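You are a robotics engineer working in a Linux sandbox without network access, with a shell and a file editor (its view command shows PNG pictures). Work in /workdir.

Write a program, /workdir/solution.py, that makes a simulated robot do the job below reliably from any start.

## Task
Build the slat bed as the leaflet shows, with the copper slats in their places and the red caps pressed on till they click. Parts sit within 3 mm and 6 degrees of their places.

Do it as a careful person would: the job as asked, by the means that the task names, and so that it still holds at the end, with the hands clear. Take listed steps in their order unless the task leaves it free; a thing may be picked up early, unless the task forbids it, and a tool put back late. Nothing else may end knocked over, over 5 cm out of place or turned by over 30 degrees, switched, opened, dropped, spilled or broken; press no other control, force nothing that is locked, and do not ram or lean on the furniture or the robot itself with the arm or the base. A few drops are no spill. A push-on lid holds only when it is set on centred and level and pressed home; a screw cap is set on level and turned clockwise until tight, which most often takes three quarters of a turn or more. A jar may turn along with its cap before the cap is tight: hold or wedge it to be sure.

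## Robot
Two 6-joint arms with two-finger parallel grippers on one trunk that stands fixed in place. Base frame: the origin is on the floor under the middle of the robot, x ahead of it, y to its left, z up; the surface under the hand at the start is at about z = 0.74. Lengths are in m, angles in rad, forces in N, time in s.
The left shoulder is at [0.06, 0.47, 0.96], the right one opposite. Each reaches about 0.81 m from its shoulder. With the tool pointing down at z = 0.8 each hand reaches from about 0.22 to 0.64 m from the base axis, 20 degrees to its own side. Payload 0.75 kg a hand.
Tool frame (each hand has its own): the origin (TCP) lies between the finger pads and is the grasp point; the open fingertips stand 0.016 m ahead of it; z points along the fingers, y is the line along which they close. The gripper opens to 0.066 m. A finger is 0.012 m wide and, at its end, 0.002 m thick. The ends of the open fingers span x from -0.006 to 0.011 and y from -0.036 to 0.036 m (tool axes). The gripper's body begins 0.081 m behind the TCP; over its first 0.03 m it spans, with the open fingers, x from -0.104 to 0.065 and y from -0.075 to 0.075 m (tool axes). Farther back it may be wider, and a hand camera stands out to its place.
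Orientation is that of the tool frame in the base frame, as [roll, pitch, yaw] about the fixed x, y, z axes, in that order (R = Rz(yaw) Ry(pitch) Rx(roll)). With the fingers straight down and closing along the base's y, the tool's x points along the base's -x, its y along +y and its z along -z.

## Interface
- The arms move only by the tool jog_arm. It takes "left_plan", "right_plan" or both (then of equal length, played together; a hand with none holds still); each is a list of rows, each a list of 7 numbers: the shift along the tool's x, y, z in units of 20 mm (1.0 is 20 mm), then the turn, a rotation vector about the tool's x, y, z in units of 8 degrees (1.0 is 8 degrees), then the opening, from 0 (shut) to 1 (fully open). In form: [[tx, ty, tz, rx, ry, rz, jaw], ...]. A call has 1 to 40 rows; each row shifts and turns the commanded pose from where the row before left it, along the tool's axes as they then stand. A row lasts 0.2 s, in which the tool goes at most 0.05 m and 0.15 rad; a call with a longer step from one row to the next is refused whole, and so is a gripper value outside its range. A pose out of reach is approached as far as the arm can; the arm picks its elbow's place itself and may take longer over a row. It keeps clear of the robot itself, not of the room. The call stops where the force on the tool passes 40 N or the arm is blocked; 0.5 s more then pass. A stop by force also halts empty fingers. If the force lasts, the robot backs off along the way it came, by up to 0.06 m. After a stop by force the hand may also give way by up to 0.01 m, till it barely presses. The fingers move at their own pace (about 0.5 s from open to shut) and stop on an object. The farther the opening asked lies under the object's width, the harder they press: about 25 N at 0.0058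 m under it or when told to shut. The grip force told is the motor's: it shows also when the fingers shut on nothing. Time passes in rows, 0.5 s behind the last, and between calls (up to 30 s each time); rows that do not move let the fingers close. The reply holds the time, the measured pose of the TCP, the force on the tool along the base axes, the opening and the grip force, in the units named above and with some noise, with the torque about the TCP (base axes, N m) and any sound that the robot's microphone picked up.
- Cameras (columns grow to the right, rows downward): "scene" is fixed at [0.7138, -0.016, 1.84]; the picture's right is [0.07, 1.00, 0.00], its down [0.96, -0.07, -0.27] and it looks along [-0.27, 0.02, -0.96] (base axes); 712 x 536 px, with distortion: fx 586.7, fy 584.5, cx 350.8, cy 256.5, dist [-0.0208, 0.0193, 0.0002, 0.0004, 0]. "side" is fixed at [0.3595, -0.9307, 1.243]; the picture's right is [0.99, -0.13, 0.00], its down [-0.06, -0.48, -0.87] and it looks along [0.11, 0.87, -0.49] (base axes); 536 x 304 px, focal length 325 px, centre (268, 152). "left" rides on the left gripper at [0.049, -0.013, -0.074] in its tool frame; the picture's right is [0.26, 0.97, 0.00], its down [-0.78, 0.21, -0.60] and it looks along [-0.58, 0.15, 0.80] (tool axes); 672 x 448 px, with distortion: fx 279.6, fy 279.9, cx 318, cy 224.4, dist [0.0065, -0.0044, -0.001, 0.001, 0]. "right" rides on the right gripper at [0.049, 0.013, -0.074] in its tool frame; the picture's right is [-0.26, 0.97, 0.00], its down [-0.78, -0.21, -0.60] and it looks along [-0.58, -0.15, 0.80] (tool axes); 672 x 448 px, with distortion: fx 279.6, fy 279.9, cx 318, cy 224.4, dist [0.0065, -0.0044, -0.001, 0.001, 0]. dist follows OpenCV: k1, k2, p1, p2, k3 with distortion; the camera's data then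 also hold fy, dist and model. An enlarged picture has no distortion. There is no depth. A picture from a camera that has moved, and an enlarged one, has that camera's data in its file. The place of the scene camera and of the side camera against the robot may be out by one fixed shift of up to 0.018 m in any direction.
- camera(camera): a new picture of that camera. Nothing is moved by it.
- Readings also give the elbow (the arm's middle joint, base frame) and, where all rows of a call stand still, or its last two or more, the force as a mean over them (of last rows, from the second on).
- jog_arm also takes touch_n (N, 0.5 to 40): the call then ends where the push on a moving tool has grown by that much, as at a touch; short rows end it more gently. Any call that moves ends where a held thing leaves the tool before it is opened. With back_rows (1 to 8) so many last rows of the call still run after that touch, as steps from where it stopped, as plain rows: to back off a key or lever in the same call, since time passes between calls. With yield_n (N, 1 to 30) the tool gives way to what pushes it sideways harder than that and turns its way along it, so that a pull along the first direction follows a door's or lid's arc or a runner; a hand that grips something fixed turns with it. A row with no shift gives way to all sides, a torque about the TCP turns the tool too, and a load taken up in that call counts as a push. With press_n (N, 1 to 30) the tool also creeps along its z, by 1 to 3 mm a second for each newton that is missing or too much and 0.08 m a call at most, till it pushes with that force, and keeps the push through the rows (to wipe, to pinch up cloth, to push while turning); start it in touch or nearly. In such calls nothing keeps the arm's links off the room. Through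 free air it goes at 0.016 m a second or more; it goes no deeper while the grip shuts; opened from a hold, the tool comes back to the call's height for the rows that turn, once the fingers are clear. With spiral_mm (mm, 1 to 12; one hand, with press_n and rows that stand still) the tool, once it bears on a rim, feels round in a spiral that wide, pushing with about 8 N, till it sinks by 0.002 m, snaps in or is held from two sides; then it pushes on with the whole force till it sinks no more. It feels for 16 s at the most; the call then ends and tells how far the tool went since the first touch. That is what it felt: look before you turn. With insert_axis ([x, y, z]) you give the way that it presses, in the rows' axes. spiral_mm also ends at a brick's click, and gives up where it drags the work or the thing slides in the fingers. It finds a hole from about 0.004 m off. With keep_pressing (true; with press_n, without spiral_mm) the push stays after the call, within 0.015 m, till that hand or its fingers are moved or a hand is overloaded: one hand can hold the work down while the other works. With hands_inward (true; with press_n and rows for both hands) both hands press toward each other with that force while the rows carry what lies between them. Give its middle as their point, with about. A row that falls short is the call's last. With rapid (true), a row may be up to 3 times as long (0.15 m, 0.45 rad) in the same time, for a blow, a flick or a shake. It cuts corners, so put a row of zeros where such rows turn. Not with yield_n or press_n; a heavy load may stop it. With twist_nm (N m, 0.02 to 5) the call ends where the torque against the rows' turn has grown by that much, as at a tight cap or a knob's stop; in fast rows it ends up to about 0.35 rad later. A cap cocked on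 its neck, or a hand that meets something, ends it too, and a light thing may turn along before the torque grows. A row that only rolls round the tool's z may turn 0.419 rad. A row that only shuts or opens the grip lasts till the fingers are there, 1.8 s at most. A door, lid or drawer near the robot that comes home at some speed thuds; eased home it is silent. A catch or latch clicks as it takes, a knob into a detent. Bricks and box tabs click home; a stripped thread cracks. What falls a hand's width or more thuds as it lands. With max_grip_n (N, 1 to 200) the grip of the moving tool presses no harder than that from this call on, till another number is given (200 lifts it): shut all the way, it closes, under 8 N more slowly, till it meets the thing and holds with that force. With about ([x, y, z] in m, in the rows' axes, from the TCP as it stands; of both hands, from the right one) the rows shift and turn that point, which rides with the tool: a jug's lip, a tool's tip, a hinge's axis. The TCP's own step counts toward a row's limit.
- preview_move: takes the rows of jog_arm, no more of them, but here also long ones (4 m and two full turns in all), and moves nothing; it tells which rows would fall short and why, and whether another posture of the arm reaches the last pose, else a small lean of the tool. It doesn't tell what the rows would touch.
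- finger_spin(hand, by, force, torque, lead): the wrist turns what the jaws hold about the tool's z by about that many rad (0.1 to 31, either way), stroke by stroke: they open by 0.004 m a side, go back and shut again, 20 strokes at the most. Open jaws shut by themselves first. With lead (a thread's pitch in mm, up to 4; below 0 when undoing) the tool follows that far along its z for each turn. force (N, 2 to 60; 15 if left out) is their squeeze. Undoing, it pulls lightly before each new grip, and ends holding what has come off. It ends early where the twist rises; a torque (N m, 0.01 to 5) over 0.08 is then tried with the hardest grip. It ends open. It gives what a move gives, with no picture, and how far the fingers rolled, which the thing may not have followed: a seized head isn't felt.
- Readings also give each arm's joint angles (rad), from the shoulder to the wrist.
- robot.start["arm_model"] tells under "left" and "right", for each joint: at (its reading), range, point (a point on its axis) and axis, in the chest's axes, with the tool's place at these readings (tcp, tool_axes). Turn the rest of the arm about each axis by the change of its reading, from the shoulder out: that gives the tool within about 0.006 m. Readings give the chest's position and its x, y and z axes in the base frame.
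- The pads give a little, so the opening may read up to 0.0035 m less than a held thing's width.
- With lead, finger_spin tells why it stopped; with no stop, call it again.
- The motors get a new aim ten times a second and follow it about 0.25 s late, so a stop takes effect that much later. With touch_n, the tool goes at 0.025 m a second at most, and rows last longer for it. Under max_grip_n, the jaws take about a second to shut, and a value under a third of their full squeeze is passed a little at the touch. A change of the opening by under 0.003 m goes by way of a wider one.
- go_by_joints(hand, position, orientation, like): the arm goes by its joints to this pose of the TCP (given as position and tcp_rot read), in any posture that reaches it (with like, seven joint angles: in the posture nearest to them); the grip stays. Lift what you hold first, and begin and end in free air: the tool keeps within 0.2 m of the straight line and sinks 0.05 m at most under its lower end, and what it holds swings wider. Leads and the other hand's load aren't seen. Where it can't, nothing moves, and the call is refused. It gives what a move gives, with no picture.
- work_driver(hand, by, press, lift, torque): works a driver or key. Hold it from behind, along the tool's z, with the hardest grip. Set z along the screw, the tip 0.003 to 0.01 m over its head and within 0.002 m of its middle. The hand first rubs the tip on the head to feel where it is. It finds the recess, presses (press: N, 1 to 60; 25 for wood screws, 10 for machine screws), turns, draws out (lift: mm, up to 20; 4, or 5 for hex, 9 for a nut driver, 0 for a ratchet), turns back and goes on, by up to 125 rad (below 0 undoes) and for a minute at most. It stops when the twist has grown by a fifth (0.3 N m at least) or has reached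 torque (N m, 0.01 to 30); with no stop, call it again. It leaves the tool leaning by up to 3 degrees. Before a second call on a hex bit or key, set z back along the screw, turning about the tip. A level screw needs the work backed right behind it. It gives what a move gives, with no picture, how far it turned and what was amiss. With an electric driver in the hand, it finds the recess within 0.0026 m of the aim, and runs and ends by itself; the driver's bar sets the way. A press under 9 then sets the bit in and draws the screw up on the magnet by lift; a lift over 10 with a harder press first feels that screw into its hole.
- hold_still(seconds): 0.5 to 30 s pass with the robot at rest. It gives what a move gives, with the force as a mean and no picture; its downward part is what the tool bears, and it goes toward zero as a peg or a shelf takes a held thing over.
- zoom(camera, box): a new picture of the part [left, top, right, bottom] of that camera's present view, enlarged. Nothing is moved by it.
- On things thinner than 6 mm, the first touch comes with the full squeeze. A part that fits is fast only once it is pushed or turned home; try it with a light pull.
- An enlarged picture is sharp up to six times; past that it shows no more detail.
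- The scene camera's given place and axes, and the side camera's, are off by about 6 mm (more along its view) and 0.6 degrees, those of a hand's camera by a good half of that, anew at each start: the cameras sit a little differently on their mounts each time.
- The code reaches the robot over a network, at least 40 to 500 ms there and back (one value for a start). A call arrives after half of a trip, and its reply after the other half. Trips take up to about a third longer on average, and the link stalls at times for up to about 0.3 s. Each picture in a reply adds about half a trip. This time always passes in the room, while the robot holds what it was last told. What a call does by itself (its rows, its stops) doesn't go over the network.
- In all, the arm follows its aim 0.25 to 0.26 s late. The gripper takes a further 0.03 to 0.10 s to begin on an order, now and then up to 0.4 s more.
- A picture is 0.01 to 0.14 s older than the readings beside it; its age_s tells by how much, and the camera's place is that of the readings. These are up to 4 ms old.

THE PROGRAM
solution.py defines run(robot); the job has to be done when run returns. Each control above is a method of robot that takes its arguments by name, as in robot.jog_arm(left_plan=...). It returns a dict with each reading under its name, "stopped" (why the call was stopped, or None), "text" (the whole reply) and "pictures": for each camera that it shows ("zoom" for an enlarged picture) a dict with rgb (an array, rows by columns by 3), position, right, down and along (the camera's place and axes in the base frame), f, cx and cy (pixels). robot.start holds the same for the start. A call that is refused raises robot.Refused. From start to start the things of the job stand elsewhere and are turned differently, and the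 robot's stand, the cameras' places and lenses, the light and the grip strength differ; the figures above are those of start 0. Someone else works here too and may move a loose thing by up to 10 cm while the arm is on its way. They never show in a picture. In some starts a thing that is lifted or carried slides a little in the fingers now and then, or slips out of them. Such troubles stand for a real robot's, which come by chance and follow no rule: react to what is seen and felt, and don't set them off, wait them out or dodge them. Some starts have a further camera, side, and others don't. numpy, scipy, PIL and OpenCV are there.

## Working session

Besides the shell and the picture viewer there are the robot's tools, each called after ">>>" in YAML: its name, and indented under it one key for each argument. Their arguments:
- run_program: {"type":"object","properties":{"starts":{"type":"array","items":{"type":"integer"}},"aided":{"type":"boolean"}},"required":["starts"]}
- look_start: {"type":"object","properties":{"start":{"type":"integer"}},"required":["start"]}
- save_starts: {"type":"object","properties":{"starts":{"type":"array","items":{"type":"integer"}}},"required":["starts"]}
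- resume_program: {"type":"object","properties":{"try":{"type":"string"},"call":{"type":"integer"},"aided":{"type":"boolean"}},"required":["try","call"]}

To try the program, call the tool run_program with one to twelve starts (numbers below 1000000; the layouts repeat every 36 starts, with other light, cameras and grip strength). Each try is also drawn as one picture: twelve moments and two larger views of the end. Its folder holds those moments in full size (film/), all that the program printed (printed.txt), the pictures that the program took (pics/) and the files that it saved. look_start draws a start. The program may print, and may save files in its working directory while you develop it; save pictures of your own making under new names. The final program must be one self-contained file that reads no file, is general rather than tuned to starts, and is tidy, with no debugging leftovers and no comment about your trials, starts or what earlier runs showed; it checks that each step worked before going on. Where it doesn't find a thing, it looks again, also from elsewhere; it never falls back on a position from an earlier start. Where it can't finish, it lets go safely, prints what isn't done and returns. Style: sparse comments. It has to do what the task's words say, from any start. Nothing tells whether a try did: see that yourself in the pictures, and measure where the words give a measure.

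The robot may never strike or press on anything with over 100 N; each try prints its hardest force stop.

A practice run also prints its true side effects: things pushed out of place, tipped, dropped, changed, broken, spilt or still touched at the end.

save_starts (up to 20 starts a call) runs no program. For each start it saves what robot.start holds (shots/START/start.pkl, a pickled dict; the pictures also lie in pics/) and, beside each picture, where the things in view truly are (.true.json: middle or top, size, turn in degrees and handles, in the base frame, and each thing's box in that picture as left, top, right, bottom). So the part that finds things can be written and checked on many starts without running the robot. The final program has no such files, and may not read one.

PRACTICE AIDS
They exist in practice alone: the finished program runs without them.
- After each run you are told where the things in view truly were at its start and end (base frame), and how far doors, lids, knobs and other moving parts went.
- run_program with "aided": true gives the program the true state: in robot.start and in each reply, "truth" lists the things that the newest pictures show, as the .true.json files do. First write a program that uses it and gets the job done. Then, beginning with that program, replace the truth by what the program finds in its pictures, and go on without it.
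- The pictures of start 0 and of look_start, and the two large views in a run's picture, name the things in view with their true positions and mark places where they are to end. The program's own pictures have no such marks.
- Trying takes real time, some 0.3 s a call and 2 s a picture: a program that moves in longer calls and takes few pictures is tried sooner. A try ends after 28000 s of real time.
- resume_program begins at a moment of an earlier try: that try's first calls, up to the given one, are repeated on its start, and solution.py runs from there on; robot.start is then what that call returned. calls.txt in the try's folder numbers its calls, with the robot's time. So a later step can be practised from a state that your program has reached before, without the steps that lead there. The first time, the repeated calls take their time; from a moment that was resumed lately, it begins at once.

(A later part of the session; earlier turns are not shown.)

```bash
cd /workdir; cat src/b_vision.py
```

```text
# ---------------------------------------------------------------- estimation

class World:
    """Deviations of all uncertain poses from their nominal values, with one joint covariance."""

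    def __init__(self):
        self.x = np.zeros(0)
        self.cov = np.zeros((0, 0))

    def allot(self):
        self.x, self.cov = np.pad(self.x, (0, 6)), np.pad(self.cov, (0, 6))
        return np.arange(len(self.x) - 6, len(self.x))


class Node:
    """An uncertain pose in the frame of its parent."""

    def __init__(self, world, nominal, sigma, parent=None):
        self.world, self.slots = world, world.allot()
        self.reset(nominal, sigma, parent)

    def reset(self, nominal, sigma, parent=None):
        self.nominal, self.parent = nominal, parent
        self.fade(0, sigma)

    def fade(self, keep, sigma):
        self.world.x[self.slots] *= keep
        self.world.cov[self.slots] *= keep
        self.world.cov[:, self.slots] *= keep
        self.loosen(sigma * np.sqrt(1 - keep ** 2))

    def loosen(self, sigma):
        self.world.cov[self.slots, self.slots] += sigma ** 2

    @property
    def local(self):
        return self.nominal @ twist(self.world.x[self.slots])

    @property
    def T(self):
        return self.local if self.parent is None else self.parent.T @ self.local

    def lineage(self):
        return [self] + (self.parent.lineage() if self.parent else [])

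    def axes(self):
        """Twists in the world (velocity at its origin, spin) per unit of the six deviations."""
        T = self.T
        R = T[:3, :3]
        return np.block([[R, np.cross(T[:3, 3], R.T).T], [np.zeros((3, 3)), R]])

    def sensitivity(self):
        out = np.zeros((6, len(self.world.x)))
        for node in self.lineage():
            out[:, node.slots] = node.axes()
        return out


def doubt(node, other, points):
    """Greatest level standard deviation of points riding on one node, against another."""
    S = node.sensitivity() - other.sensitivity()
    moves = S[:3] + np.cross(S[3:].T, np.asarray(points)[:, None]).transpose(0, 2, 1)
    return np.sqrt(((moves[:, :2] @ node.world.cov) * moves[:, :2]).sum(2).max())


class Thing:
    def __init__(self, name, shape, node, kind=None):
        self.name, self.shape, self.node, self.kind = name, shape, node, kind
        self.seat, self.homes = None, []

    @property
    def T(self):
        return self.node.T

    @property
    def body(self):
        return self.shape, self.T

    def box(self):
        return carry(self.T, self.shape.box)


# ---------------------------------------------------------------- pictures

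class View:
    def __init__(self, picture, node):
        self.node, self.rgb, self.f = node, picture["rgb"], picture["f"]
        self.centre = np.array([picture["cx"], picture["cy"]]) - 0.5
        self.size = np.array(self.rgb.shape[1::-1])
        if "dist" in picture:
            K = np.array([[self.f, 0, self.centre[0]], [0, picture["fy"], self.centre[1]], [0, 0, 1]])
            square = K.copy()
            square[1, 1] = self.f
            self.rgb = cv2.undistort(self.rgb, K, np.array(picture["dist"], float), None, square)
        self.log = cv2.GaussianBlur(np.log(self.rgb.astype("f4") + 12), (0, 0), 0.7)
        self.maps = {}

    def pixel(self, points):
        local = carry(inv(self.node.T), points)
        return self.centre + self.f * local[..., :2] / np.maximum(local[..., 2:], 1e-3)

    def colour(self, points):
        u = self.pixel(points).astype("f4").reshape(-1, points.shape[-2], 2)
        return cv2.remap(self.log, u[..., 0], u[..., 1], cv2.INTER_LINEAR).reshape(points.shape)

    def edge_map(self, radius):
        """Edge strength in eight directions, smeared by the radius, on a grid of half that radius."""
        if radius not in self.maps:
            cell = radius // 2
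            gx, gy = (cv2.Sobel(self.log, -1, *d, scale=1 / 8) for d in ((1, 0), (0, 1)))
            xx, xy, yy = (gx * gx).mean(2), (gx * gy).mean(2), (gy * gy).mean(2)
            strength, angle = np.sqrt(xx + yy), 0.5 * np.arctan2(2 * xy, xx - yy)
            U, V = np.meshgrid(*(np.arange(n, dtype="f4") for n in self.size))
            dx, dy = np.cos(angle), np.sin(angle)
            ridge = strength > 0.012
            for e in (1, -1):
                ridge &= strength >= cv2.remap(strength, U + e * dx, V + e * dy, cv2.INTER_LINEAR)
            y, x = np.nonzero(ridge)
            weight = 1 / (1 + (0.03 / strength[y, x]) ** 2)
            maps = np.zeros((8, self.size[1] // cell + 1, self.size[0] // cell + 1), "f4")
            for k, m in enumerate(maps):
                np.maximum.at(m, (y // cell, x // cell),
                              weight * np.maximum(0, np.cos(2 * angle[y, x] - k * np.pi / 4)) ** 4)
                m[:] = cv2.GaussianBlur(cv2.dilate(m, np.ones((3, 3), "u1")), (0, 0), 1.2)
                m -= 0.5 * cv2.blur(m, (17, 17))
            self.maps[radius] = maps
        return self.maps[radius]

    def edges_across(self, u, normal, reach):
        """Offsets and weights of the picture's edges along short lines through the pixels."""
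        steps = np.arange(-reach - 1, reach + 1.01, 0.5)
        profile = 0
        for side in (-1.5, 0, 1.5):
            at = u[:, None] + normal[:, None] * steps[:, None] + side * normal[:, None, ::-1] * (1, -1)
            at = at.astype("f4")
            profile = profile + cv2.remap(self.log, at[..., 0], at[..., 1], cv2.INTER_CUBIC,
                                          borderMode=cv2.BORDER_REPLICATE) / 3
        slope = np.sqrt(((profile[:, 2:] - profile[:, :-2]) ** 2).mean(2))
        left, mid, right = slope[:, :-2], slope[:, 1:-1], slope[:, 2:]
        weight = ((mid > left) & (mid >= right) & (mid > 0.012)) * mid ** 2 / (mid ** 2 + 0.03 ** 2)
        offset = steps[2:-2] + 0.25 * (left - right) / np.minimum(left - 2 * mid + right, -1e-9) * (weight > 0)
        best = np.argsort(-weight, 1)[:, :3]
        return np.take_along_axis(offset, best, 1), np.take_along_axis(weight, best, 1)

    def outline(self, thing, bodies, spacing=6):
        """Points on the visible edges of a thing, in its frame, with directions and weights."""
        camera, T = self.node.T, thing.T
        eye, edges = carry(inv(T), camera[:3, 3]), [thing.shape.edges]
        for x, y, radius, z0, z1 in thing.shape.posts:
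            dx, dy = eye[:2] - (x, y)
            if np.hypot(dx, dy) > 1.2 * radius:
                for a in np.arctan2(dy, dx) + np.array([1, -1]) * np.arccos(radius / np.hypot(dx, dy)):
                    edges.append([[(x + radius * np.cos(a), y + radius * np.sin(a), z) for z in (z0, z1)]])
        points, directions, k, step = along_edges(np.vstack(edges), 1.2 * MM)
        M = inv(camera) @ T
        local, run = carry(M, points), directions @ M[:3, :3].T
        z = np.maximum(local[:, 2:], 1e-3)
        u = self.centre + self.f * local[:, :2] / z
        stride = self.f * np.linalg.norm(run[:, :2] - local[:, :2] * run[:, 2:] / z, axis=1) / z[:, 0] * step
        stride *= (z[:, 0] > 0.02) & (u > 3).all(1) & (u < self.size - 4).all(1)
        total = np.bincount(k, stride)
        reached = np.cumsum(stride) - (np.cumsum(total) - total)[k]
        every = (total / np.clip(total // spacing, 1, 40))[k] + 1e-9
        i = np.flatnonzero((np.floor(reached / every + 0.5) > np.floor((reached - stride) / every + 0.5))
                           & (total[k] > 2.5) & (stride > 0))
        i = i[~hidden(camera[:3, 3], carry(T, points[i]), bodies)]
        weight = 1 / np.sqrt(np.maximum(1, np.bincount(k[i], minlength=1)[k[i]] / 4))
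        return points[i], directions[i], weight * min(1, 40 / (weight.sum() + 1e-9))


class Fit:
    """Moves the world's estimate until the edges of some things lie on those of one picture."""

    def __init__(self, view, things, bodies):
        self.view, self.things, self.bodies = view, things, bodies
        self.world = world = view.node.world
        nodes = {n for leaf in [view.node] + [t.node for t in things] for n in leaf.lineage()}
        slots = np.sort(np.concatenate([n.slots for n in nodes]))
        variance, axes = np.linalg.eigh(world.cov[np.ix_(slots, slots)])
        live = variance > 1e-12
        self.gain = world.cov[:, slots] @ (axes[:, live] / np.sqrt(variance[live]))
        self.origin, self.z = world.x.copy(), np.zeros(live.sum())
        self.share, self.count = dict.fromkeys(things, 0.0), dict.fromkeys(things, 0)
        self.posterior = np.eye(len(self.z))
        if self.sample():
            self.solve()
        world.x = self.origin.copy()

    def accept(self):
        self.put(self.z)
        self.world.cov -= self.gain @ (np.eye(len(self.z)) - self.posterior) @ self.gain.T

    def put(self, z):
        self.z = z
        self.world.x = self.origin + self.gain @ z

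    def sample(self):
        bodies = self.bodies()
        sets = [(thing, *self.view.outline(thing, bodies)) for thing in self.things]
        self.sets = [s for s in sets if len(s[1])]
        return bool(self.sets)

    def project(self):
        """Pixels of the edge points, their normals, and how the pixels move with z."""
        camera, eye, out = self.view.node.T, self.view.node.sensitivity(), []
        for thing, points, directions, _ in self.sets:
            T = thing.T
            at = carry(T, points)
            local, run = carry(inv(camera), at), directions @ (camera[:3, :3].T @ T[:3, :3]).T
            slant = local[:, :2] / local[:, 2:]
            tangent = run[:, :2] - slant * run[:, 2:]
            normal = tangent[:, ::-1] * (-1, 1) / (np.linalg.norm(tangent, axis=1)[:, None] + 1e-12)
            shift = (camera[:3, :2].T - slant[:, :, None] * camera[:3, 2]) * self.view.f / local[:, 2:, None]
            motion = np.concatenate([shift, np.cross(at[:, None], shift)], 2)
            out.append((self.view.centre + self.view.f * slant, normal, motion,
                        (thing.node.sensitivity() - eye) @ self.gain))
        return out

    def search(self):
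        """Starting points for the fit, found by a coarse to fine random search."""
        rng, sets = np.random.default_rng(0), self.project()
        picks = [slice(None, None, 1 + len(s[0]) * len(sets) // 320) for s in sets]
        u, normal = (np.vstack([s[k][i] for s, i in zip(sets, picks)]) for k in (0, 1))
        moves = np.vstack([s[2][i] @ s[3] for s, i in zip(sets, picks)])
        facing = np.round(np.arctan2(normal[:, 1], normal[:, 0]) * 8 / np.pi).astype(int)[:, None] % 8
        _, size, axes = np.linalg.svd(moves.reshape(-1, len(self.z)) / np.sqrt(len(u)), full_matrices=False)
        size, axes = size[size > 0.6], axes[size > 0.6]
        if np.linalg.norm(size) < 2:
            return []
        moves, u = (moves @ axes.T).astype("f4"), u.astype("f4")[..., None] + 0.5

        def value(trials, radius):
            maps = self.view.edge_map(radius)
            cell = ((u + moves @ trials.T.astype("f4")) / (radius // 2)).astype("i4")
            found = maps[facing, cell[:, 1].clip(0, maps.shape[1] - 1), cell[:, 0].clip(0, maps.shape[2] - 1)]
            return found.mean(0) - 0.003 * (trials ** 2).sum(1)

        radius = int(np.clip(2 ** np.ceil(np.log2(np.linalg.norm(size) / 3.5)), 2, 16))
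        trials = 1.2 * rng.normal(size=(600 * min(radius, 4), len(size)))
        trials[0] = 0
        while radius >= 2:
            for _ in range(2):
                trials, best = trials[np.argsort(-value(trials, radius))[:400]], []
                while len(trials) and len(best) < 20:
                    best.append(trials[0])
                    trials = trials[np.linalg.norm((trials - trials[0]) * size, axis=1) > radius]
                trials = np.repeat(best, 30, 0)
                trials += rng.normal(size=trials.shape) * np.minimum(0.5, 0.4 * radius / size)
                trials = np.vstack([best, trials])
            radius //= 2
        return [b @ axes for b in best[:4]]

    def refine(self, reach):
        sets = self.project()
        J = np.vstack([np.einsum("ni,nij->nj", normal, motion) @ S for _, normal, motion, S in sets])
        offset, weight = self.view.edges_across(*(np.vstack([s[k] for s in sets]) for k in (0, 1)), reach)
        trust = np.concatenate([s[3] for s in self.sets])
        step = np.zeros(len(self.z))
        for sigma in np.geomspace(max(reach / 2, 0.8), 0.8, 6):
            match = weight * np.exp(-0.5 * ((offset - (J @ step)[:, None]) / sigma) ** 2)
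            total = match.sum(1) + 1e-9
            strength = trust * total / (total + 0.15) / sigma ** 2
            H = (J.T * strength) @ J + np.eye(len(step))
            step = np.linalg.solve(H, J.T @ (strength * (match * offset).sum(1) / total) - self.z)
        self.put(self.z + step)
        self.posterior = np.linalg.inv(H)
        hits = np.split(match.max(1), np.cumsum([len(s[1]) for s in self.sets])[:-1])
        self.share, self.count = dict.fromkeys(self.things, 0.0), dict.fromkeys(self.things, 0)
        for (thing, *_), hit in zip(self.sets, hits):
            self.share[thing], self.count[thing] = hit.mean(), len(hit)
        return np.average([h.mean() for h in hits], weights=[s[3].sum() for s in self.sets]) \
            - 0.002 * self.z @ self.z

    def solve(self):
        tried = []
        for z in [self.z] + self.search():
            self.put(z)
            self.refine(4)
            tried.append((self.refine(2.5), self.z))
        self.put(max(tried, key=lambda t: t[0])[1])
        if self.sample():
            for reach in (3, 2, 2):
                self.score = self.refine(reach)


# ---------------------------------------------------------------- rough search

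class Chart:
    """A picture laid flat on a level above the table."""
    CELL = 0.003
    X, Y = np.meshgrid(np.arange(0.15, 0.85, CELL), np.arange(-0.95, 0.7, CELL), indexing="ij")

    def __init__(self, view, height):
        self.z = TABLE + height * MM
        log = view.colour(np.dstack([self.X, self.Y, np.full_like(self.X, self.z)]))
        self.valid = cv2.erode((log.min(2) > 2.6).astype("u1"), np.ones((3, 3), "u1")) > 0
        self.log = log
        red, green, blue = log.transpose(2, 0, 1)
        self.warm, self.yellow = red - green, green - blue
        wood = self.valid & (self.X > 0.38) & (abs(self.Y + 0.1) < 0.5) & (self.warm > 0.03)
        for tint in (self.warm, self.yellow):
            tint -= np.median(tint[wood]) if wood.any() else 0

    def table_edge(self):
        tint = (self.warm + self.yellow)[:, abs(self.Y[0] + 0.1) < 0.5]
        step = np.median(tint[3:] - tint[:-3], axis=1)
        return self.X[np.argmax(step[:100]), 0] + 1.5 * self.CELL

    def rectangles(self, half, mask, edge_weight, count):
        """The best places for a rectangle that has edges all round and is filled with the mask."""
        gx, gy = (cv2.Sobel(self.log, -1, *d, scale=1 / 8) * self.valid[..., None] for d in ((0, 1), (1, 0)))
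        layers = np.dstack([(gx * gx).mean(2), (gx * gy).mean(2), (gy * gy).mean(2), mask * self.valid])
        a, b = (int(round(h * MM / self.CELL)) for h in half)
        rows, columns = np.nonzero(cv2.blur(layers[..., 3], (2 * b + 1, 2 * b + 1)) > 0.1)
        if not len(rows):
            return []
        hull = cv2.convexHull(np.c_[rows, columns].astype("f4"))[:, 0]
        found = []
        for yaw in np.radians(np.arange(0, 180, 1.5)):
            R = rot_z(yaw)[:2, :2]
            low = (hull @ R).min(0) - (a + 3, b + 3)
            size = ((hull @ R).max(0) - low + (a + 4, b + 4)).astype(int)
            M = np.c_[R[::-1, ::-1], (R @ low)[::-1]]
            turned = cv2.warpAffine(layers.astype("f4"), M, tuple(size[::-1].tolist()),
                                    flags=cv2.WARP_INVERSE_MAP | cv2.INTER_LINEAR)
            xx, xy, yy, inside = cv2.split(turned)
            c, s = map(float, R[:, 0])
            lengthwise = c * c * xx + 2 * c * s * xy + s * s * yy
            crosswise = xx + yy - lengthwise
            soft = xx + yy + 0.025 ** 2
            ends = cv2.blur(np.maximum(lengthwise - crosswise, 0) / soft, (2 * b - 1, 2)) + 0.03
            sides = cv2.blur(np.maximum(crosswise - lengthwise, 0) / soft, (2, 2 * a - 1)) + 0.03
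            edges = ends[:-2 * a, b:-b] * ends[2 * a:, b:-b] * sides[a:-a, :-2 * b] * sides[a:-a, 2 * b:]
            score = edges ** (edge_weight / 4) * cv2.blur(inside, (2 * b + 1, 2 * a + 1))[a:-a, b:-b]
            for _ in range(count):
                _, best, _, (j, i) = cv2.minMaxLoc(score)
                found.append((best, *(R @ (low + (i + a, j + b)) * self.CELL + (self.X[0, 0], self.Y[0, 0])), yaw))
                score[max(0, i - a):i + a, max(0, j - b - 2):j + b + 2] = 0
        kept = []
        for score, x, y, yaw in sorted(found, reverse=True):
            local = [abs(carry(inv(T), (x, y, TABLE)))[:2] for T in kept]
            if score > 0.02 and all((d > np.array(half) * MM * (0.5, 1)).any() for d in local):
                kept.append(flat(x, y, TABLE, yaw))
            if len(kept) == count:
                break
        return kept

    def red_spots(self):
        red = self.valid & (self.warm > 0.15) & (self.yellow < -0.05) & (self.warm - self.yellow > 0.38)
        _, _, stats, centres = cv2.connectedComponentsWithStats(red.astype("u1"))
        return [flat(self.X[0, 0] + i * self.CELL, self.Y[0, 0] + j * self.CELL, TABLE)
                for (_, _, w, h, area), (j, i) in sorted(zip(stats[1:], centres[1:]), key=lambda s: -s[0][4])
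                if area >= 7 and max(w, h) <= 14]


def candidates(view, name):
    """Likely places of a thing on the table, best first."""
    chart = Chart(view, {"frame": 40, "pan": 22, "fence": 12, "cap": 12}.get(name, 8))
    grey = chart.warm + chart.yellow < -0.13
    if name == "frame":
        return chart.rectangles((152, 90), chart.warm < -0.24, 0.3, 2)
    if name == "tray":
        return chart.rectangles(TRAY_SIZE, grey & (chart.warm > -0.24), 1, 2)
    if name == "rack":
        return chart.rectangles(RACK_SIZE, (grey | (chart.warm > 0.2)) & (chart.warm > -0.26), 1, 3)
    if name == "pan":
        return chart.rectangles((99, 36), grey & (chart.warm > -0.26), 1, 4)
    if name == "fence":
        return chart.rectangles((152, 10), (chart.yellow > 0.28) & (chart.warm < 0.25), 0.3, 3)
    return chart.red_spots() if name == "cap" else []
```

```bash
cd /workdir; cat src/c_arm.py
```

```text
# ---------------------------------------------------------------- arms

UPPER_ARM, ELBOW_SET, FOREARM, WRIST_TO_TOOL = 0.3, 0.0596, 0.3, 0.1997
JOINT_LOW = np.array([-2.9, -1.2, 0.42, -2.2, 0.22, -2.95])
JOINT_HIGH = np.array([2.9, 1.195, 2.75, 2.2, 2.1, 2.95])
FLEX = spread(0.6, 0.15)        # what the model of an arm leaves unexplained in any one posture
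GIVE = np.array([4, 4.2, 3.8, 8, 8, 8]) * MM      # rad that the joints yield per N m
PAD = np.array([3, 0, 10]) * MM
ROW = np.repeat([0.02, np.radians(8)], 3)
SLIGHT = np.array([0.6, 1.5, 1.5, 1.5, 1.5, 1.5]) * MM      # joint moves that are not worth making


def links(q):
    """Poses of upper arm, forearm and tool, from the shoulder."""
    upper = rot_z(q[0]) @ rot_y(q[1])
    fore = upper @ rot_y(q[2])
    tool = fore @ rot_z(q[3]) @ rot_y(q[4]) @ rot_z(q[5])
    elbow = upper @ (ELBOW_SET, 0, UPPER_ARM)
    return pose(R=upper), pose(elbow, fore), pose(elbow + FOREARM * fore[:, 2] + WRIST_TO_TOOL * tool[:, 2], tool)


def joint_axes(q, base):
    """Twists of the tool (velocity at the world's origin, spin) per turn of each joint."""
    upper, fore, tool = (base @ T for T in links(q))
    spins = np.array([base[:3, 2], upper[:3, 1], fore[:3, 1], fore[:3, 2],
                      fore[:3, :3] @ rot_z(q[3])[:, 1], tool[:3, 2]])
    pivots = [base[:3, 3]] * 2 + [fore[:3, 3]] + [tool[:3, 3] - WRIST_TO_TOOL * tool[:3, 2]] * 3
    return np.vstack([np.cross(pivots, spins).T, spins.T])


def posture(T):
    """Joint angles, elbow up, for a tool pose given from the shoulder; None out of reach."""
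    x, y, z = T[:3, 3] - WRIST_TO_TOOL * T[:3, 2]
    upper, kink = np.hypot(ELBOW_SET, UPPER_ARM), np.arctan2(ELBOW_SET, UPPER_ARM)
    cosine = (x * x + y * y + z * z - upper ** 2 - FOREARM ** 2) / (2 * upper * FOREARM)
    if abs(cosine) > 1:
        return None
    bend, waist = np.arccos(cosine), np.arctan2(y, x)
    lift = np.arctan2(np.hypot(x, y), z) - np.arctan2(FOREARM * np.sin(bend), upper + FOREARM * cosine) - kink
    M = (rot_z(waist) @ rot_y(lift + bend + kink)).T @ T[:3, :3]
    return np.array([waist, lift, bend + kink, np.arctan2(M[1, 2], M[0, 2]), np.arccos(np.clip(M[2, 2], -1, 1)),
                     np.arctan2(M[2, 1], -M[2, 0])])


def trail(q, weight=0):
    """How far the joints end from their aims when they came upward (first row) or downward in angle."""
    out = np.sin(q[1] + 0.2)
    torque = -weight * joint_axes(q, pose(-links(q)[2][:3, 3]))[2]
    return MM * (np.array([[-1.6, 3 + 6 * out, 1.7, -1.5, 1, -1.4], [1.6, 17 + 27 * out, 12, 1.5, 3.8, 1.4]])
                 + torque * [[0, 2.2, 3.8, 8, 8, 0], [0, 6.3, 3.8, 8, 8, 0]])


def eased(steps):
    return (1 - np.cos(np.pi * np.arange(1, steps + 1) / steps)) / 2


class Joints(Node):
    """The chain from shoulder to tool; its deviations are the errors of the joint readings."""
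    q = np.zeros(6)

    @property
    def error(self):
        return self.world.x[self.slots]

    @property
    def local(self):
        return links(self.q + self.error)[2]

    def axes(self):
        return joint_axes(self.q + self.error, self.parent.T)


def camera_pose(picture):
    u, _, vt = np.linalg.svd(np.c_[picture["right"], picture["down"], picture["along"]])
    return pose(picture["position"], u @ vt)


class Arm:
    def __init__(self, world, start, side):
        self.side, self.outward = side, 1 if side == "left" else -1
        self.signs = np.array([-1, 1, 1, -1, 1, -1]) if side == "left" else np.ones(6)
        self.shoulder = np.add(start["chest position"], start["arm_model"][side]["point"][1])
        self.base = Node(world, pose(self.shoulder), spread(6, 0.8))
        self.joints = Joints(world, pose(), np.array([15, 20, 20, 40, 50, 50]) * MM, self.base)
        self.tool = Node(world, pose(), FLEX, self.joints)
        self.pads = Node(world, pose(PAD), spread(0, 0), self.tool)
        self.joints.q = self.angles(start)
        self.aim_at(self.q)
        mount = inv(pose(self.shoulder) @ links(self.q)[2]) @ camera_pose(start["pictures"][side])
        self.camera = Node(world, mount, spread(3, 0.45), self.tool)
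        self.rest = np.array([1.45 * self.outward, -0.2, 1.85, 0, 1.4, 0])
        self.opening = self.asked = FULL_OPENING
        self.held, self.busy = None, False

    @property
    def q(self):
        return self.joints.q

    @property
    def T(self):
        return self.tool.T

    def angles(self, reply):
        """The coarse joint readings, made to agree with the finer reading of the tool's position."""
        q = np.delete(reply[self.side + "_joint angles"], 2) * self.signs
        at = links(q)[2][:3, 3]
        return q + np.linalg.pinv(joint_axes(q, pose(-at))[:3]) @ (reply[self.side + "_position"] - self.shoulder - at)

    def update(self, reply):
        q = self.angles(reply)
        self.tool.fade(np.exp(-np.linalg.norm(q - self.q) / 0.5), FLEX)
        self.joints.q, self.opening = q, reply[self.side + "_opening"]

    def aim_at(self, q):
        self.aim, self.command = q, links(q)[2]

    def solve(self, T, spare=0.0):
        q = posture(inv(self.base.T) @ T @ inv(self.tool.local))
        if q is not None:
            q = q - self.joints.error
            if (q > JOINT_LOW + spare).all() and (q < JOINT_HIGH - spare).all():
                return q
        return None

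    def need(self, T):
        q = self.solve(T, -0.02)
        if q is None:
            raise Trouble(f"the {self.side} hand cannot reach {T[:3, 3].round(3)}")
        return q

    def bodies(self, q=None, opening=None, loaded=True):
        base = self.base.T
        upper, fore, tool = (base @ T for T in links((self.q if q is None else q) + self.joints.error))
        tool = tool @ self.tool.local
        out = gripper(tool, self.opening if opening is None else opening) + [(LINK, fore), (LINK, upper)]
        if self.held and loaded:
            out.append((self.held.shape, tool @ inv(self.T) @ self.held.T))
        return out

    def line(self, *poses, start=None):
        """Postures along straight lines from the tool's pose through these."""
        out = []
        for A, B in zip([self.T if start is None else start, *poses], poses):
            move = untwist(inv(A) @ B)
            length = max(np.linalg.norm(move[:3]), np.linalg.norm(move[3:]) / 5)
            out += [self.need(A @ twist(share * move)) for share in eased(1 + int(np.sqrt(length / 0.002)))]
        return out

    def swing(self, first, last):
        """Postures from one to another, the arm tipped up where anything would hang too low."""
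        steps = 2 + int(np.abs((last - first) * (1.8, 1.8, 1.2, 1, 1, 1)).max() / 0.1)
        floor = min(CRUISE, *(lowest(self.bodies(q)) for q in (first, last)))
        out = []
        for share in eased(steps):
            q = first + share * (last - first)
            for _ in range(3):
                bodies = self.bodies(q)
                short = floor - lowest(bodies)
                if short > MM:
                    q = q - (0, short / max(0.3, np.linalg.norm(bodies[0][1][:2, 3] - self.shoulder[:2])), 0, 0, 0, 0)
            out.append(q)
        return out

    def lead(self, postures):
        """Aims that lead each joint by as much as friction and weight make it trail."""
        at, lag, way, out = self.q, self.q - self.aim, np.zeros(6), []
        for q in postures:
            moving = (abs(q - at) > SLIGHT) | ((q - at) * way > 0)
            way = np.where(moving, np.sign(q - at), way)
            lag = np.where(moving, np.where(way > 0, *trail(q, self.held.kind.weight if self.held else 0)), lag)
            at = np.where(moving, q, at)
            out.append(at - lag)
        return out

    def rows(self, aims):
        """Steps of jog_arm, without the jaw, through the aims. The robot takes them to two decimals."""
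        out = []
        for aim in aims:
            for count in itertools.count(1):
                poses = [links(self.aim + (aim - self.aim) * i / count)[2] for i in range(count + 1)]
                steps = np.array([untwist(inv(A) @ B) for A, B in zip(poses, poses[1:])])
                if (np.linalg.norm(steps.reshape(-1, 2, 3), axis=2) < (0.048, 0.145)).all():
                    break
            for T in poses[1:]:
                row = (untwist(inv(self.command) @ T) / ROW).round(2)
                self.command = self.command @ twist(row * ROW)
                out.append(row.tolist())
            self.aim = aim
        return out

    def miss(self, T, marks):
        """Level and upright distance of points that ride on the tool from where they lie at a pose."""
        error = carry(self.T, marks) - carry(T, marks)
        return np.linalg.norm(error[:, :2], axis=1).max(), abs(error[:, 2]).max()

    def lookout(self, tool):
        """The pose from which the hand looks at a grip before it goes down to it."""
        T = backed(tool, 0.075)
        if self.solve(T) is None:
            T = raised(backed(tool, 0.03), 0.05)
        return raised(T, max(0, CRUISE - lowest(gripper(T, FULL_OPENING))))

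    def viewpoints(self, target, distances, elevations, swings, rolls=(0,)):
        """Postures from which the hand's camera looks between the fingers at the target."""
        eye = self.camera.local[:3, 3]
        sight = (0, 0, -0.005) - eye
        sight /= np.linalg.norm(sight)
        axis = np.cross(sight, (0, 0, 1))
        straighten = twist(np.r_[0, 0, 0, axis / np.linalg.norm(axis) * np.arccos(sight[2])])[:3, :3]
        bearing = np.arctan2(*(target - self.shoulder)[1::-1])
        for distance, elevation, swing, roll in itertools.product(distances, elevations, swings, rolls):
            R = pointing(bearing + np.radians(swing), np.radians(90 - elevation)) @ rot_z(np.radians(roll))
            T = pose(target - distance * R[:, 2] - R @ straighten @ eye, R @ straighten)
            q = self.solve(T, 0.08)
            if q is not None and T[0, 3] > 0.18 and lowest(self.bodies(q, FULL_OPENING)) > CRUISE + 0.015:
                yield q


def gripper(T, opening):
    return [(finger_shape(int(np.ceil(opening / MM))), T), (HAND, T)]


# ---------------------------------------------------------------- grips

LONG_WALL = Kind("wall", FRAME, 3.6, 20, (-110, -75, -40, 0, 40, 75, 110), (88.2, -88.2), 2, 18, 10, 0)
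END_WALL = Kind("end", FRAME, 16, 27, (-32, 0, 32), (144, -144), 2, 18, 10, 0)
LEANS = (-30, -20, -10, 0, 10, 20, 28, 35, 42, 48)

# grip: number among the kind's grips; at: pose of the part, turned as the grip sees it
Hold = namedtuple("Hold", "cost grip at tool q")


@functools.lru_cache(None)
def grips(kind):
    """Tool poses in the frame of a part, each with a cost."""
    out = []
    for offset, wall, lean in itertools.product(kind.offsets, kind.walls, LEANS):
        R = pointing(0, np.radians(lean))
        drop = -min(R[2] @ (x, 0, 16.5) for x in (-3, 10))
        T = pose((offset * MM - R[0] @ PAD, wall * MM, (kind.tip + drop) * MM), R)
        off_centre = (offset / 45) ** 2 if kind.shape is not FRAME else 0
        out.append((T, 0.7 * (lean / 40) ** 2 + 1.5 * (lean > 45) + off_centre))
    return out


def strain(q):
    """Cost of a posture near the ends of the arm's ranges or a straight wrist."""
    excess = np.maximum(0, [(q[1] - 1.03) / 0.2, (0.6 - q[4]) / 0.3, abs(q[3]) - 1.1, abs(q[5]) - 2.3])
    return excess @ excess


def holds(arm, kind, T):
    """The grips of a part at a pose that an arm can reach and lift from, best first."""
    out = []
    for turn in range(kind.turns):
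        at = T @ flat(0, 0, 0, 2 * np.pi * turn / kind.turns)
        for number, (grip, cost) in enumerate(grips(kind)):
            tool = at @ grip
            q = arm.solve(tool, 0.02)
            if q is not None and arm.solve(raised(tool, max(0.03, CRUISE - T[2, 3])), 0.02) is not None:
                out.append(Hold(cost + strain(q), number, at, tool, q))
    return sorted(out, key=lambda h: h.cost)


@functools.lru_cache(None)
def grips_agree(kind, first, second, turn):
    """Whether two hands have room on one part."""
    A, B = grips(kind)[first][0], flat(0, 0, 0, np.pi * turn) @ grips(kind)[second][0]
    if abs(A[0, 3] - B[0, 3]) < 0.04 or (A[0, 3] - B[0, 3]) * (A[0, 2] - B[0, 2]) >= 0:
        return False
    return all(gap(gripper(backed(A, a), 0.02), gripper(backed(B, b), 0.03), 0.015) >= 0.015
               for a, b in ((0, 0), (0, 0.04), (0.04, 0)))
```

```bash
cd /workdir; cat src/d_cell.py
```

```text
# ---------------------------------------------------------------- the robot

class Cell:
    """Moves the arms, takes pictures and keeps what is known of the table."""

    def __init__(self, robot):
        self.robot, self.world, start = robot, World(), robot.start
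        self.arms = [Arm(self.world, start, side) for side in ("left", "right")]
        self.pictures = start["pictures"]
        self.scene = Node(self.world, camera_pose(self.pictures["scene"]), spread((11, 11, 14), 0.6))
        self.lens = Node(self.world, pose(), spread(0, 0))
        self.things, self.bounds = [], []
        self.adrift = True
        self.clicked = False

    def other(self, arm):
        return self.arms[arm is self.arms[0]]

    def bodies(self, *but):
        return [thing.body for thing in self.things if thing not in but]

    def all_bodies(self):
        return self.bodies() + [body for arm in self.arms for body in arm.bodies(loaded=False)]

    def read(self, reply):
        for arm in self.arms:
            arm.update(reply)
        self.clicked |= bool(re.search(r"heard:.*(snap|click)", reply["text"]))
        if reply["stopped"]:
            self.adrift = True
            for arm in self.arms:
                arm.aim_at(arm.q)
            raise Trouble(reply["stopped"])

    def send(self, aims, wait=0):
        """Plays aims, given for one arm or both, after so many rows that leave time for the jaws."""
        rows = {arm: [[0] * 6] * wait + arm.rows(aims[arm]) for arm in aims}
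        count = max(map(len, rows.values())) + 2
        plans = {arm.side + "_plan": [row + [arm.asked / FULL_OPENING] for row in plan + [[0] * 6] * (count - len(plan))]
                 for arm, plan in rows.items()}
        for i in range(0, count, 40):
            self.read(self.robot.jog_arm(**{name: plan[i:i + 40] for name, plan in plans.items()}))

    def move(self, arm, postures, opening=None):
        if opening is not None:
            arm.asked = opening
        self.send({arm: arm.lead(postures)}, wait=0 if opening is None else 2)
        if arm.held and arm.opening < arm.held.kind.thickness * MM / 3:
            raise Trouble(f"the {arm.held.name} is no longer in the hand")

    def jump(self, arm, q):
        """Goes to a posture by the joints, which also makes the commanded pose a known one."""
        T = pose(arm.shoulder) @ links(q)[2]
        angles = [np.arctan2(T[2, 1], T[2, 2]), -np.arcsin(T[2, 0]), yaw_of(T)]
        arm.aim_at(q)
        self.read(self.robot.go_by_joints(hand=arm.side, position=T[:3, 3].tolist(), orientation=list(map(float, angles)),
                                          like=np.insert(q * arm.signs, 2, 0).tolist()))

    def crowded(self, arm, postures, room=0.02):
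        others = self.other(arm).bodies()
        return any(gap(arm.bodies(q), others, room) < room for q in postures[::-2])

    def rise(self, arm):
        """Postures that take the hand, or what it holds, up to where it can travel."""
        short = CRUISE - lowest(arm.bodies())
        if short < 3 * MM:
            return []
        back = backed(arm.T, 0 if arm.held else min(0.035, short))
        via = [back] if not arm.held and arm.solve(back) is not None else []
        top = (via or [arm.T])[0]
        return arm.line(*via, raised(top, arm.T[2, 3] + short + MM - top[2, 3]))

    def passage(self, arm, first, last, room):
        """A swing between two postures that keeps off the other arm, drawn in or turned aside if need be."""
        def detours(q):
            drawn_in = np.r_[q[0], -0.35, 1.95, q[3:]]
            aside = [q + np.r_[turn, -0.1, 0.15, 0, 0, 0] for turn in (0.3, -0.3, 0.6, -0.6)]
            return [[], [(q + drawn_in) / 2], [drawn_in]] + [[via] for via in aside]

        @functools.lru_cache(None)
        def leg(a, b):
            path = arm.swing(np.array(a), np.array(b))
            free = not self.crowded(arm, path, room) and all(gap(arm.bodies(q), bounds) > 0 for q in path[::2])
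            return path if free else None

        bounds = self.bounds if all(gap(arm.bodies(q), self.bounds) > 0 for q in (first, last)) else []
        ways = [[first, *out, *back, last] for out in detours(first) for back in detours(last)]
        for stops in sorted(ways, key=lambda w: len(w) / 10 + np.linalg.norm(np.diff(w, axis=0)[:, :3], axis=1).sum()):
            legs = [(tuple(a), tuple(b)) for a, b in zip(stops, stops[1:])]
            if all(leg(*ends) for ends in legs):
                return [q for ends in legs for q in leg(*ends)]
        return None

    def travel(self, arm, q, then=(), opening=None):
        """Goes up, over to a posture and on along straight lines; an idle other arm makes way."""
        up, onward, other = self.rise(arm), arm.line(*then, start=arm.bodies(q)[0][1]), self.other(arm)
        first = (up or [arm.q])[-1]
        if not (other.held or other.busy or q is arm.rest) and self.crowded(arm, up + arm.swing(first, q) + onward):
            self.travel(other, other.rest)
        path = self.passage(arm, first, q, 0.02) or self.passage(arm, first, q, 0.008)
        if path is None or self.crowded(arm, onward, 0.008):
            raise Trouble("the arms are in each other's way")
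        if up and opening is not None:
            self.move(arm, up)
            up = []
        self.move(arm, up + path + onward, opening)

    def park(self):
        for arm in sorted(self.arms, key=lambda a: -a.T[2, 3]):
            if self.adrift or abs(arm.q - arm.rest).max() > 0.1:
                self.travel(arm, arm.rest, opening=None if arm.held else FULL_OPENING)
        if self.adrift:
            for arm in self.arms:
                self.jump(arm, arm.rest)
            self.adrift = False

    def shoot(self, arm=None, focus=None):
        """A picture by the scene camera or a hand's, enlarged around the focus points if any."""
        name = arm.side if arm else "scene"
        if arm:
            self.lens.reset(pose(), spread(0.15, 0.06), arm.camera)
        else:
            self.lens.reset(pose(), spread((0.3, 0.3, 1), 0.02), self.scene)
        picture = None
        if focus is not None:
            data, local = self.pictures[name], carry(inv(self.lens.T), focus)
            size = np.array(data["rgb"].shape[1::-1])
            u = (data["cx"], data["cy"]) + data["f"] * local[:, :2] / np.maximum(local[:, 2:], 0.03)
            half = size / 2 * max(1 / 6, (np.ptp(u, axis=0) / size).max())
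            if (half < 0.4 * size).all():
                middle = np.clip((u.min(0) + u.max(0)) / 2, half, size - half)
                box = np.r_[middle - half, middle + half].tolist()
                picture = self.robot.zoom(camera=name, box=box)["pictures"]["zoom"]
        return View(picture or self.robot.camera(camera=name)["pictures"][name], self.lens)

    def match(self, view, things, leeway=None):
        """Fits things to a picture, and takes the result if the first of them is really there.

        A poor fit is tried again with the leeway: nodes and how much further they may have moved."""
        main, fit = things[0], Fit(view, things, self.all_bodies)
        for node, sigma in leeway or ():
            if fit.count[main] >= 8 and fit.share[main] < 0.66:
                tight = self.world.cov.copy()
                node.loosen(sigma)
                wider = Fit(view, things, self.all_bodies)
                if wider.share[main] > max(0.55, fit.share[main] + 0.08):
                    fit = wider
                else:
                    self.world.cov = tight
        if fit.count[main] < 8 or fit.share[main] < 0.45:
            return False
        fit.accept()
        return True

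    def around(self, thing, margin=0.02):
        return carry(thing.T, corners(*zip(thing.shape.low - margin, thing.shape.high + margin)))
```

```bash
cd /workdir; sed -n 1,330p src/e_job.py
```

```text
# ---------------------------------------------------------------- the job

# seat: pose in the frame; entry: height over the seat at which the part begins to go in;
# depth: how far it is lowered from there to see whether it does
Step = namedtuple("Step", "name kind seat entry depth")
# turn: the turn of the part, among those that leave it alike, in which the hand takes it
Leg = namedtuple("Leg", "arm turn end")


def seat(x, y, z, yaw=0.0):
    return flat(x * MM, y * MM, z * MM, yaw)


def leaflet():
    steel = [slot for slot in range(1, 11) if slot not in COPPER_SLOTS]
    slat_base, cap_base = COMB_BASE + NOTCH_FLOOR, BLOCK_TOP + FENCE_BASE
    steps = [Step("pan", PAN, seat(0, 0, FLOOR), 0, 0)]
    steps += [Step("comb", COMB, seat(0, y, COMB_BASE), (BLOCK_TOP - COMB_BASE) * MM, 0.015) for y in (COMB_Y, -COMB_Y)]
    steps += [Step(name, SLAT, seat(NOTCHES[slot - 1], 0, slat_base, np.pi / 2), (COMB_TOP - NOTCH_FLOOR) * MM, 0.012)
              for name, slots in (("copper slat", COPPER_SLOTS), ("steel slat", steel)) for slot in slots]
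    steps += [Step("fence", FENCE, seat(0, y, BLOCK_TOP), (PIN_TOP - BLOCK_TOP) * MM, 0.009) for y in (PIN_Y, -PIN_Y)]
    steps += [Step("cap", CAP, seat(x, y, cap_base), (PIN_TOP - cap_base) * MM, 0.007)
              for x in (PIN_X, -PIN_X) for y in (PIN_Y, -PIN_Y)]
    return steps


ROUGH = spread((5, 5, 0.3), (0.1, 0.1, 1.5))
ROCKED = spread(1.5, (0.8, 0.5, 0.5))
IN_HOLDER = spread((1.2, 0.5, 0.3), (0.5, 0.1, 0.25))
IN_PADS = spread((1.2, 0.25, 1.2), (0.4, 1.0, 0.25))
SLIP = spread((1.5, 0.05, 1.5), (0.1, 1.5, 0.05))
SETTLE = spread(1.5, (1.5, 0.7, 0.7))


class Job(Cell):
    def __init__(self, robot):
        super().__init__(robot)
        self.todo = leaflet()
        self.frame = self.tray = self.rack = None
        self.edge = self.part = None

    # ------------------------------------------------------------ finding things

    def add(self, name, shape, T, sigma, kind=None, parent=None):
        self.things.append(Thing(name, shape, Node(self.world, T, sigma, parent), kind))
        return self.things[-1]

    def parts(self, name):
        return [t for t in self.things if t.name.endswith(name)]

    def grounded(self, T):
        """The pose set down on the floor of a tray or on the table."""
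        on_tray = any((abs(carry(inv(t.T), T[:3, 3]))[:2] < t.shape.high[:2]).all() for t in (self.tray, self.rack) if t)
        return flat(T[0, 3], T[1, 3], TABLE + TRAY_FLOOR * MM * on_tray, yaw_of(T))

    def contents(self, holder):
        return [t for t in self.things if t.node.parent is holder.node]

    def places(self, thing, view):
        """Where an overview shows what may be the thing, on the table or a tray."""
        twins = [t for t in self.parts(thing.name) if t is not thing and t.T[2, 3] > TABLE - 0.01]
        old = thing.T
        for T in sorted(candidates(view, thing.name), key=lambda T: np.linalg.norm(T[:2, 3] - old[:2, 3]) > 0.15):
            if any(distance_to(*t.body, raised(T, 0.008)[None, :3, 3], 0.02) < 0.012 for t in twins):
                continue
            if thing.kind:
                T = self.grounded(T)
                if T[0, 3] < self.edge or gap([(thing.shape, raised(T, 0.002))], self.bounds + [self.rack.body]) <= 0:
                    continue
            ahead = (self.frame.T[:3, 3] - T[:3, 3]) @ T[:3, 1] if thing is self.tray else old[:3, 0] @ T[:3, 0]
            yield T if ahead >= 0 else T @ flat(0, 0, 0, np.pi)

    def locate(self, thing, view, arm):
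        """Tries the places where a thing has been and those an overview suggests, each with an enlarged picture."""
        old, parent = thing.node.local, thing.node.parent
        for T, holder in thing.homes + [(T, None) for T in self.places(thing, view)]:
            thing.node.reset(T, 2 * SETTLE if holder else ROUGH * (1, 1, 1, 1, 1, thing.kind is not CAP), holder)
            if holder is None:
                self.follow(thing, arm.camera if arm else self.scene)
            context = self.contents(thing) + [t for t in self.things if t.node is holder]
            if self.match(self.shoot(arm, self.around(thing, 0.03)), [thing] + context):
                return True
        thing.node.reset(old, ROUGH, parent)
        return False

    def follow(self, thing, camera):
        """A place read off a picture shares that camera's error."""
        eye, at, S = camera.T[:3, 3], thing.T[:3, 3], camera.sensitivity()
        shift = S[:3] + np.cross(S[3:].T, at).T
        shift -= np.outer((at - eye) / (at - eye)[2], shift[2])
        shift -= np.outer(np.cross((0, 0, 1), at), S[5])
        G = np.eye(len(self.world.x))
        G[thing.node.slots] += np.linalg.solve(thing.node.axes(), np.vstack([shift, np.zeros((2, len(G))), S[5]]))
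        self.world.cov = G @ self.world.cov @ G.T

    def overviews(self):
        """Pictures of the table: by the scene camera, then from above by each free hand."""
        for _ in range(2):
            self.park()
            yield self.shoot(), None
        for arm, side in itertools.product(self.arms, (0.08, 0.35)):
            target = np.array([self.edge + 0.2, side * arm.outward, TABLE])
            options = [q for q in arm.viewpoints(target, (0.42, 0.35), (70, 55), (0, -30, 30))
                       if gap(arm.bodies(q), self.bounds) > 0.015]
            if options and not arm.held:
                self.travel(arm, options[0], opening=FULL_OPENING)
                yield self.shoot(arm), arm

    def find(self, *missing):
        for view, arm in self.overviews():
            missing = [thing for thing in missing if not self.locate(thing, view, arm)]
            if not missing:
                return
        raise Trouble(f"cannot find the {missing[0].name}")

    def survey(self):
        away = flat(0, 0, 0)
        for arm in self.arms:
            self.jump(arm, arm.rest)
        self.adrift = False
        self.edge = Chart(self.shoot(), 0).table_edge()
        self.frame = self.add("frame", FRAME, away, ROUGH)
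        self.tray = self.add("tray", TRAY, away, ROUGH)
        self.rack = self.add("rack", RACK, away, ROUGH)
        for y in TRAY_COMBS:
            self.add("comb", COMB.shape, seat(0, y, HOLDER_FLOOR), IN_HOLDER, COMB, self.tray.node)
        for y in NOTCHES:
            self.add("slat", SLAT.shape, seat(0, y, HOLDER_FLOOR), IN_HOLDER, SLAT, self.rack.node)
        self.find(self.frame, self.tray, self.rack)
        far = max(t.box()[:, 0].max() for t in (self.frame, self.tray, self.rack))
        self.bounds = [(BACKDROP, flat(far + 0.04, 0, TABLE))]
        self.tell_slats()
        self.find(*(self.add(kind.name, kind.shape, away, ROUGH, kind) for kind in [PAN] + [FENCE] * 2 + [CAP] * 4))

    def tell_slats(self):
        view = self.shoot(focus=self.around(self.rack))
        top = np.linspace((-0.055, 0, 0.039), (0.055, 0, 0.039), 40)

        def redness(slat):
            colour = view.colour(carry(slat.T, top))
            return np.median(colour[:, 0] - colour[:, 2])

        for rank, slat in enumerate(sorted(self.parts("slat"), key=redness, reverse=True)):
            slat.name = "copper slat" if rank < len(COPPER_SLOTS) else "steel slat"

    def calibrate(self, arm):
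        """Looks at known things from the postures in which the arm is least known."""
        supply = min((self.tray, self.rack), key=lambda t: np.linalg.norm(t.T[:3, 3] - arm.shoulder))
        middle = (self.frame.T[:3, 3] + supply.T[:3, 3]) / 2
        options = [(q, target) for target in (self.frame.T[:3, 3], middle)
                   for q in arm.viewpoints(target + (0, 0, 0.03), (0.24, 0.33), (35, 55, 80), (-60, -30, 0, 30, 60))
                   if gap(arm.bodies(q), self.bounds) > 0.015]

        def ignorance(option):
            now, arm.joints.q = arm.q, option[0]
            value = doubt(arm.tool, self.frame.node, carry(arm.T, [(0.15, 0, 0), (0, 0.15, 0), (-0.15, 0, 0)]))
            arm.joints.q = now
            return value

        seen = 0
        for _ in range(9):
            first = min(options, key=lambda o: strain(o[0]) + abs(o[0][3:]).max() / 3 + (o[1] is middle))
            q, _ = choice = max(options, key=ignorance) if seen else first
            options = [o for o in options if o is not choice]
            self.travel(arm, q)
            context = [supply] + self.contents(supply) + self.parts("fence") if seen else []
            seen += self.match(self.shoot(arm), [self.frame] + context)
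            if seen == 5:
                return
        raise Trouble(f"the {arm.side} camera does not make out the frame")

    # ------------------------------------------------------------ planning

    def has_room(self, kind, hold, extra, obstacles):
        hand = gripper(hold.tool, (kind.thickness + extra) * MM)
        return lowest(hand) > TABLE + 1.5 * MM and gap(hand[1:], obstacles, 0.008) >= 0.008 \
            and gap(hand[:1], obstacles, 0.0015) >= 0.0015

    def route(self, part, goal):
        """The legs that take a part to a pose: one, or two with a handover in the air."""
        kind, obstacles = part.kind, self.bodies(part) + self.bounds
        starts = {arm: holds(arm, kind, part.T) for arm in self.arms}
        ends = {arm: holds(arm, kind, goal) for arm in self.arms}
        verdicts = {}
        for arm in self.arms:
            if arm.held is part:
                slid = [np.linalg.norm(untwist(inv(part.T @ T) @ arm.T) / ROW) for T, _ in grips(kind)]
                hold = Hold(0, int(np.argmin(slid)), part.T, arm.T, arm.q)
                starts, verdicts = {arm: [hold], self.other(arm): []}, {id(hold): True}

        def free(first, last):
            for hold, extra in ((first, kind.wide), (last, kind.slack)):
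                if id(hold) not in verdicts:
                    verdicts[id(hold)] = self.has_room(kind, hold, extra, obstacles)
                if not verdicts[id(hold)]:
                    return False
            return True

        options = [(a.cost + b.cost + 0.08 * abs(a.q - b.q).max(), arm, a, arm, b)
                   for arm in self.arms for a in starts[arm] for b in ends[arm] if a.grip == b.grip]
        if kind is not CAP:
            options += [(a.cost + b.cost + 2.5, arm, a, self.other(arm), b)
                        for arm in self.arms for a in starts[arm] for b in ends[self.other(arm)]]
        for _, giver, first, taker, last in sorted(options, key=lambda o: o[0]):
            if giver is taker:
                if free(first, last):
                    return [Leg(giver, inv(part.T) @ first.at, last)]
                continue
            for turn in (0, 1):
                if grips_agree(kind, first.grip, last.grip, turn) and free(first, last):
                    meeting = self.meeting(kind, giver, first, taker, last, turn)
                    if meeting:
                        return [Leg(giver, inv(part.T) @ first.at, meeting), Leg(taker, flat(0, 0, 0, np.pi * turn), last)]
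        return None

    def meeting(self, kind, giver, first, taker, last, turn):
        options = []
        for x, y, yaw in itertools.product((0.32, 0.39), (-0.08, 0, 0.08), np.radians(range(0, 360, 30))):
            pair = []
            for arm, hold, k in ((giver, first, 0), (taker, last, turn)):
                at = flat(x, y, CRUISE + 0.01, yaw + np.pi * k)
                tool = at @ grips(kind)[hold.grip][0]
                q = arm.solve(tool, 0.08)
                if q is None or arm.solve(backed(tool, 0.09), 0.02) is None:
                    break
                pair.append(Hold(strain(q) + 0.1 * abs(q - hold.q).max(), hold.grip, at, tool, q))
            else:
                options.append(pair)
        for a, b in sorted(options, key=lambda pair: pair[0].cost + pair[1].cost)[:6]:
            if a.cost + b.cost < 2 and gap(giver.bodies(a.q, 0.02, False), taker.bodies(b.q, 0.03, False), 0.015) >= 0.015:
                return a
        return None

    def free_spots(self, keep_clear=()):
        """Places on the table or the trays where a cap can stand with room for the fingers."""
        ring = np.array(circle(0, 0, 0.003, 0.028, 12) + circle(0, 0, 0.003, 0.014, 6))
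        outer = np.array(circle(0, 0, 0.03, 0.04, 16))
        span = np.vstack([self.tray.box(), self.rack.box()])
        bodies = self.bodies() + self.bounds + list(keep_clear)
        for x in np.arange(self.edge + 0.03, span[:, 0].max(), 0.02):
            for y in np.arange(span[:, 1].min(), span[:, 1].max(), 0.02):
                T = self.grounded(flat(x, y, TABLE))
                points = carry(T, np.vstack([ring, outer]))
                if all(distance_to(*body, points, 0.002) >= 0.002 for body in bodies):
                    yield T

    # ------------------------------------------------------------ taking and putting

    def neighbours(self, part):
        holder = next((t for t in self.things if t.node is part.node.parent), None)
        if holder is None:
            return []
        near = [t for t in self.contents(holder) if t is not part and gap([t.body], [part.body], 0.04) < 0.04]
        return [holder] + near

    def poise(self, arm, thing, grip):
        """Looks at a thing from above the grip."""
        self.travel(arm, arm.need(arm.lookout(thing.T @ grip)), opening=FULL_OPENING)
        giver = self.other(arm)
        if giver.held is thing:
            node, sigma = giver.pads, SLIP
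        else:
            node, sigma = thing.node, spread((1, 0.5, 0.2) if thing.node.parent else (1.5, 1.5, 0.2), (0.1, 0.1, 0.3))
        node.loosen(sigma)
        if not self.match(self.shoot(arm), [thing] + self.neighbours(thing), [(node, 4 * sigma)]):
            raise Trouble(f"the {thing.name} is not where it was")

    def grasp(self, arm, thing, kind, grip):
        tool = thing.T @ grip
        depth = (thing.shape.high[2] - kind.tip * MM + 0.005) / -tool[2, 2]
        self.move(arm, arm.line(backed(tool, depth), tool), (kind.thickness + kind.wide) * MM)
        level, upright = arm.miss(tool, [PAD])
        if level > 5 * MM or upright > 5 * MM:
            raise Trouble(f"the fingers do not get down to the {thing.name}")
        self.move(arm, [], 0)
        if not -3.5 < arm.opening / MM - kind.thickness < 2.5 or arm.opening < 0.8 * MM:
            raise Trouble(f"the fingers missed the {thing.name}")

    def take(self, arm, part, turn, number):
        grip, giver = grips(part.kind)[number][0], self.other(arm)
        self.poise(arm, part, turn @ grip)
        if giver.held is not part:
            part.homes = [(part.node.local, part.node.parent)]
        self.grasp(arm, part, part.kind, turn @ grip)
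        slide = untwist(inv(part.T @ turn @ grip) @ arm.T) * (1, 0, 1, 0, 1, 0)
        arm.pads.reset(pose(PAD), IN_PADS, arm.tool)
        part.node.reset(inv(grip @ twist(slide) @ pose(PAD)), spread(0, 0), arm.pads)
        arm.held = part
        if giver.held is part:
            giver.held = None
            self.move(giver, [], (part.kind.thickness + part.kind.wide) * MM)
            self.move(giver, giver.line(backed(giver.T, 0.08)))

    def fetch(self, part, legs):
        """Takes a part and hands it on if need be. Returns the hand that then has it."""
        self.part = part
        for arm, turn, end in legs:
            if arm.held is not part:
                self.take(arm, part, turn, end.grip)
            if arm is not legs[-1].arm:
                self.travel(arm, end.q)
        return arm

    def release(self, arm, holder=None):
        part, arm.held = arm.held, None
        part.node.reset(part.T if holder is None else inv(holder.T) @ part.T, SETTLE, holder)
        self.move(arm, [], (part.kind.thickness + part.kind.slack) * MM)

    def watch(self, watcher, part, normal):
        """Posts the free hand where its camera has a good side view of a part."""
        worker = self.other(watcher)
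        busy, marks = worker.bodies(), carry(part.T, part.shape.skin[::max(1, len(part.shape.skin) // 40)])
        target, solid = marks.mean(0), worker.bodies(loaded=False) + self.bodies(part)

        def merit(q):
            own = watcher.bodies(q, FULL_OPENING)
            camera = own[0][1] @ watcher.camera.local
            local, sight = carry(inv(camera), marks), target - camera[:3, 3]
            seen = (abs(local[:, :2]) < local[:, 2:] * (1.0, 0.7)).all(1) & ~hidden(camera[:3, 3], marks, solid + own[:1])
            distance = np.linalg.norm(sight)
            return seen.mean() * (0.3 + abs(sight @ normal) / distance) / np.sqrt(distance)

        options = watcher.viewpoints(target, (0.27, 0.35, 0.45), (18, 28, 40), (-75, -50, -25, 0, 25, 50))
        ranked = sorted([(merit(q) - 0.3 * strain(q), q) for q in options] + [(1.35 * merit(watcher.q), None)],
                        key=lambda o: -o[0])
        for _, q in ranked:
            if q is None:
                return self.move(watcher, [], FULL_OPENING) if watcher.asked < FULL_OPENING else None
```

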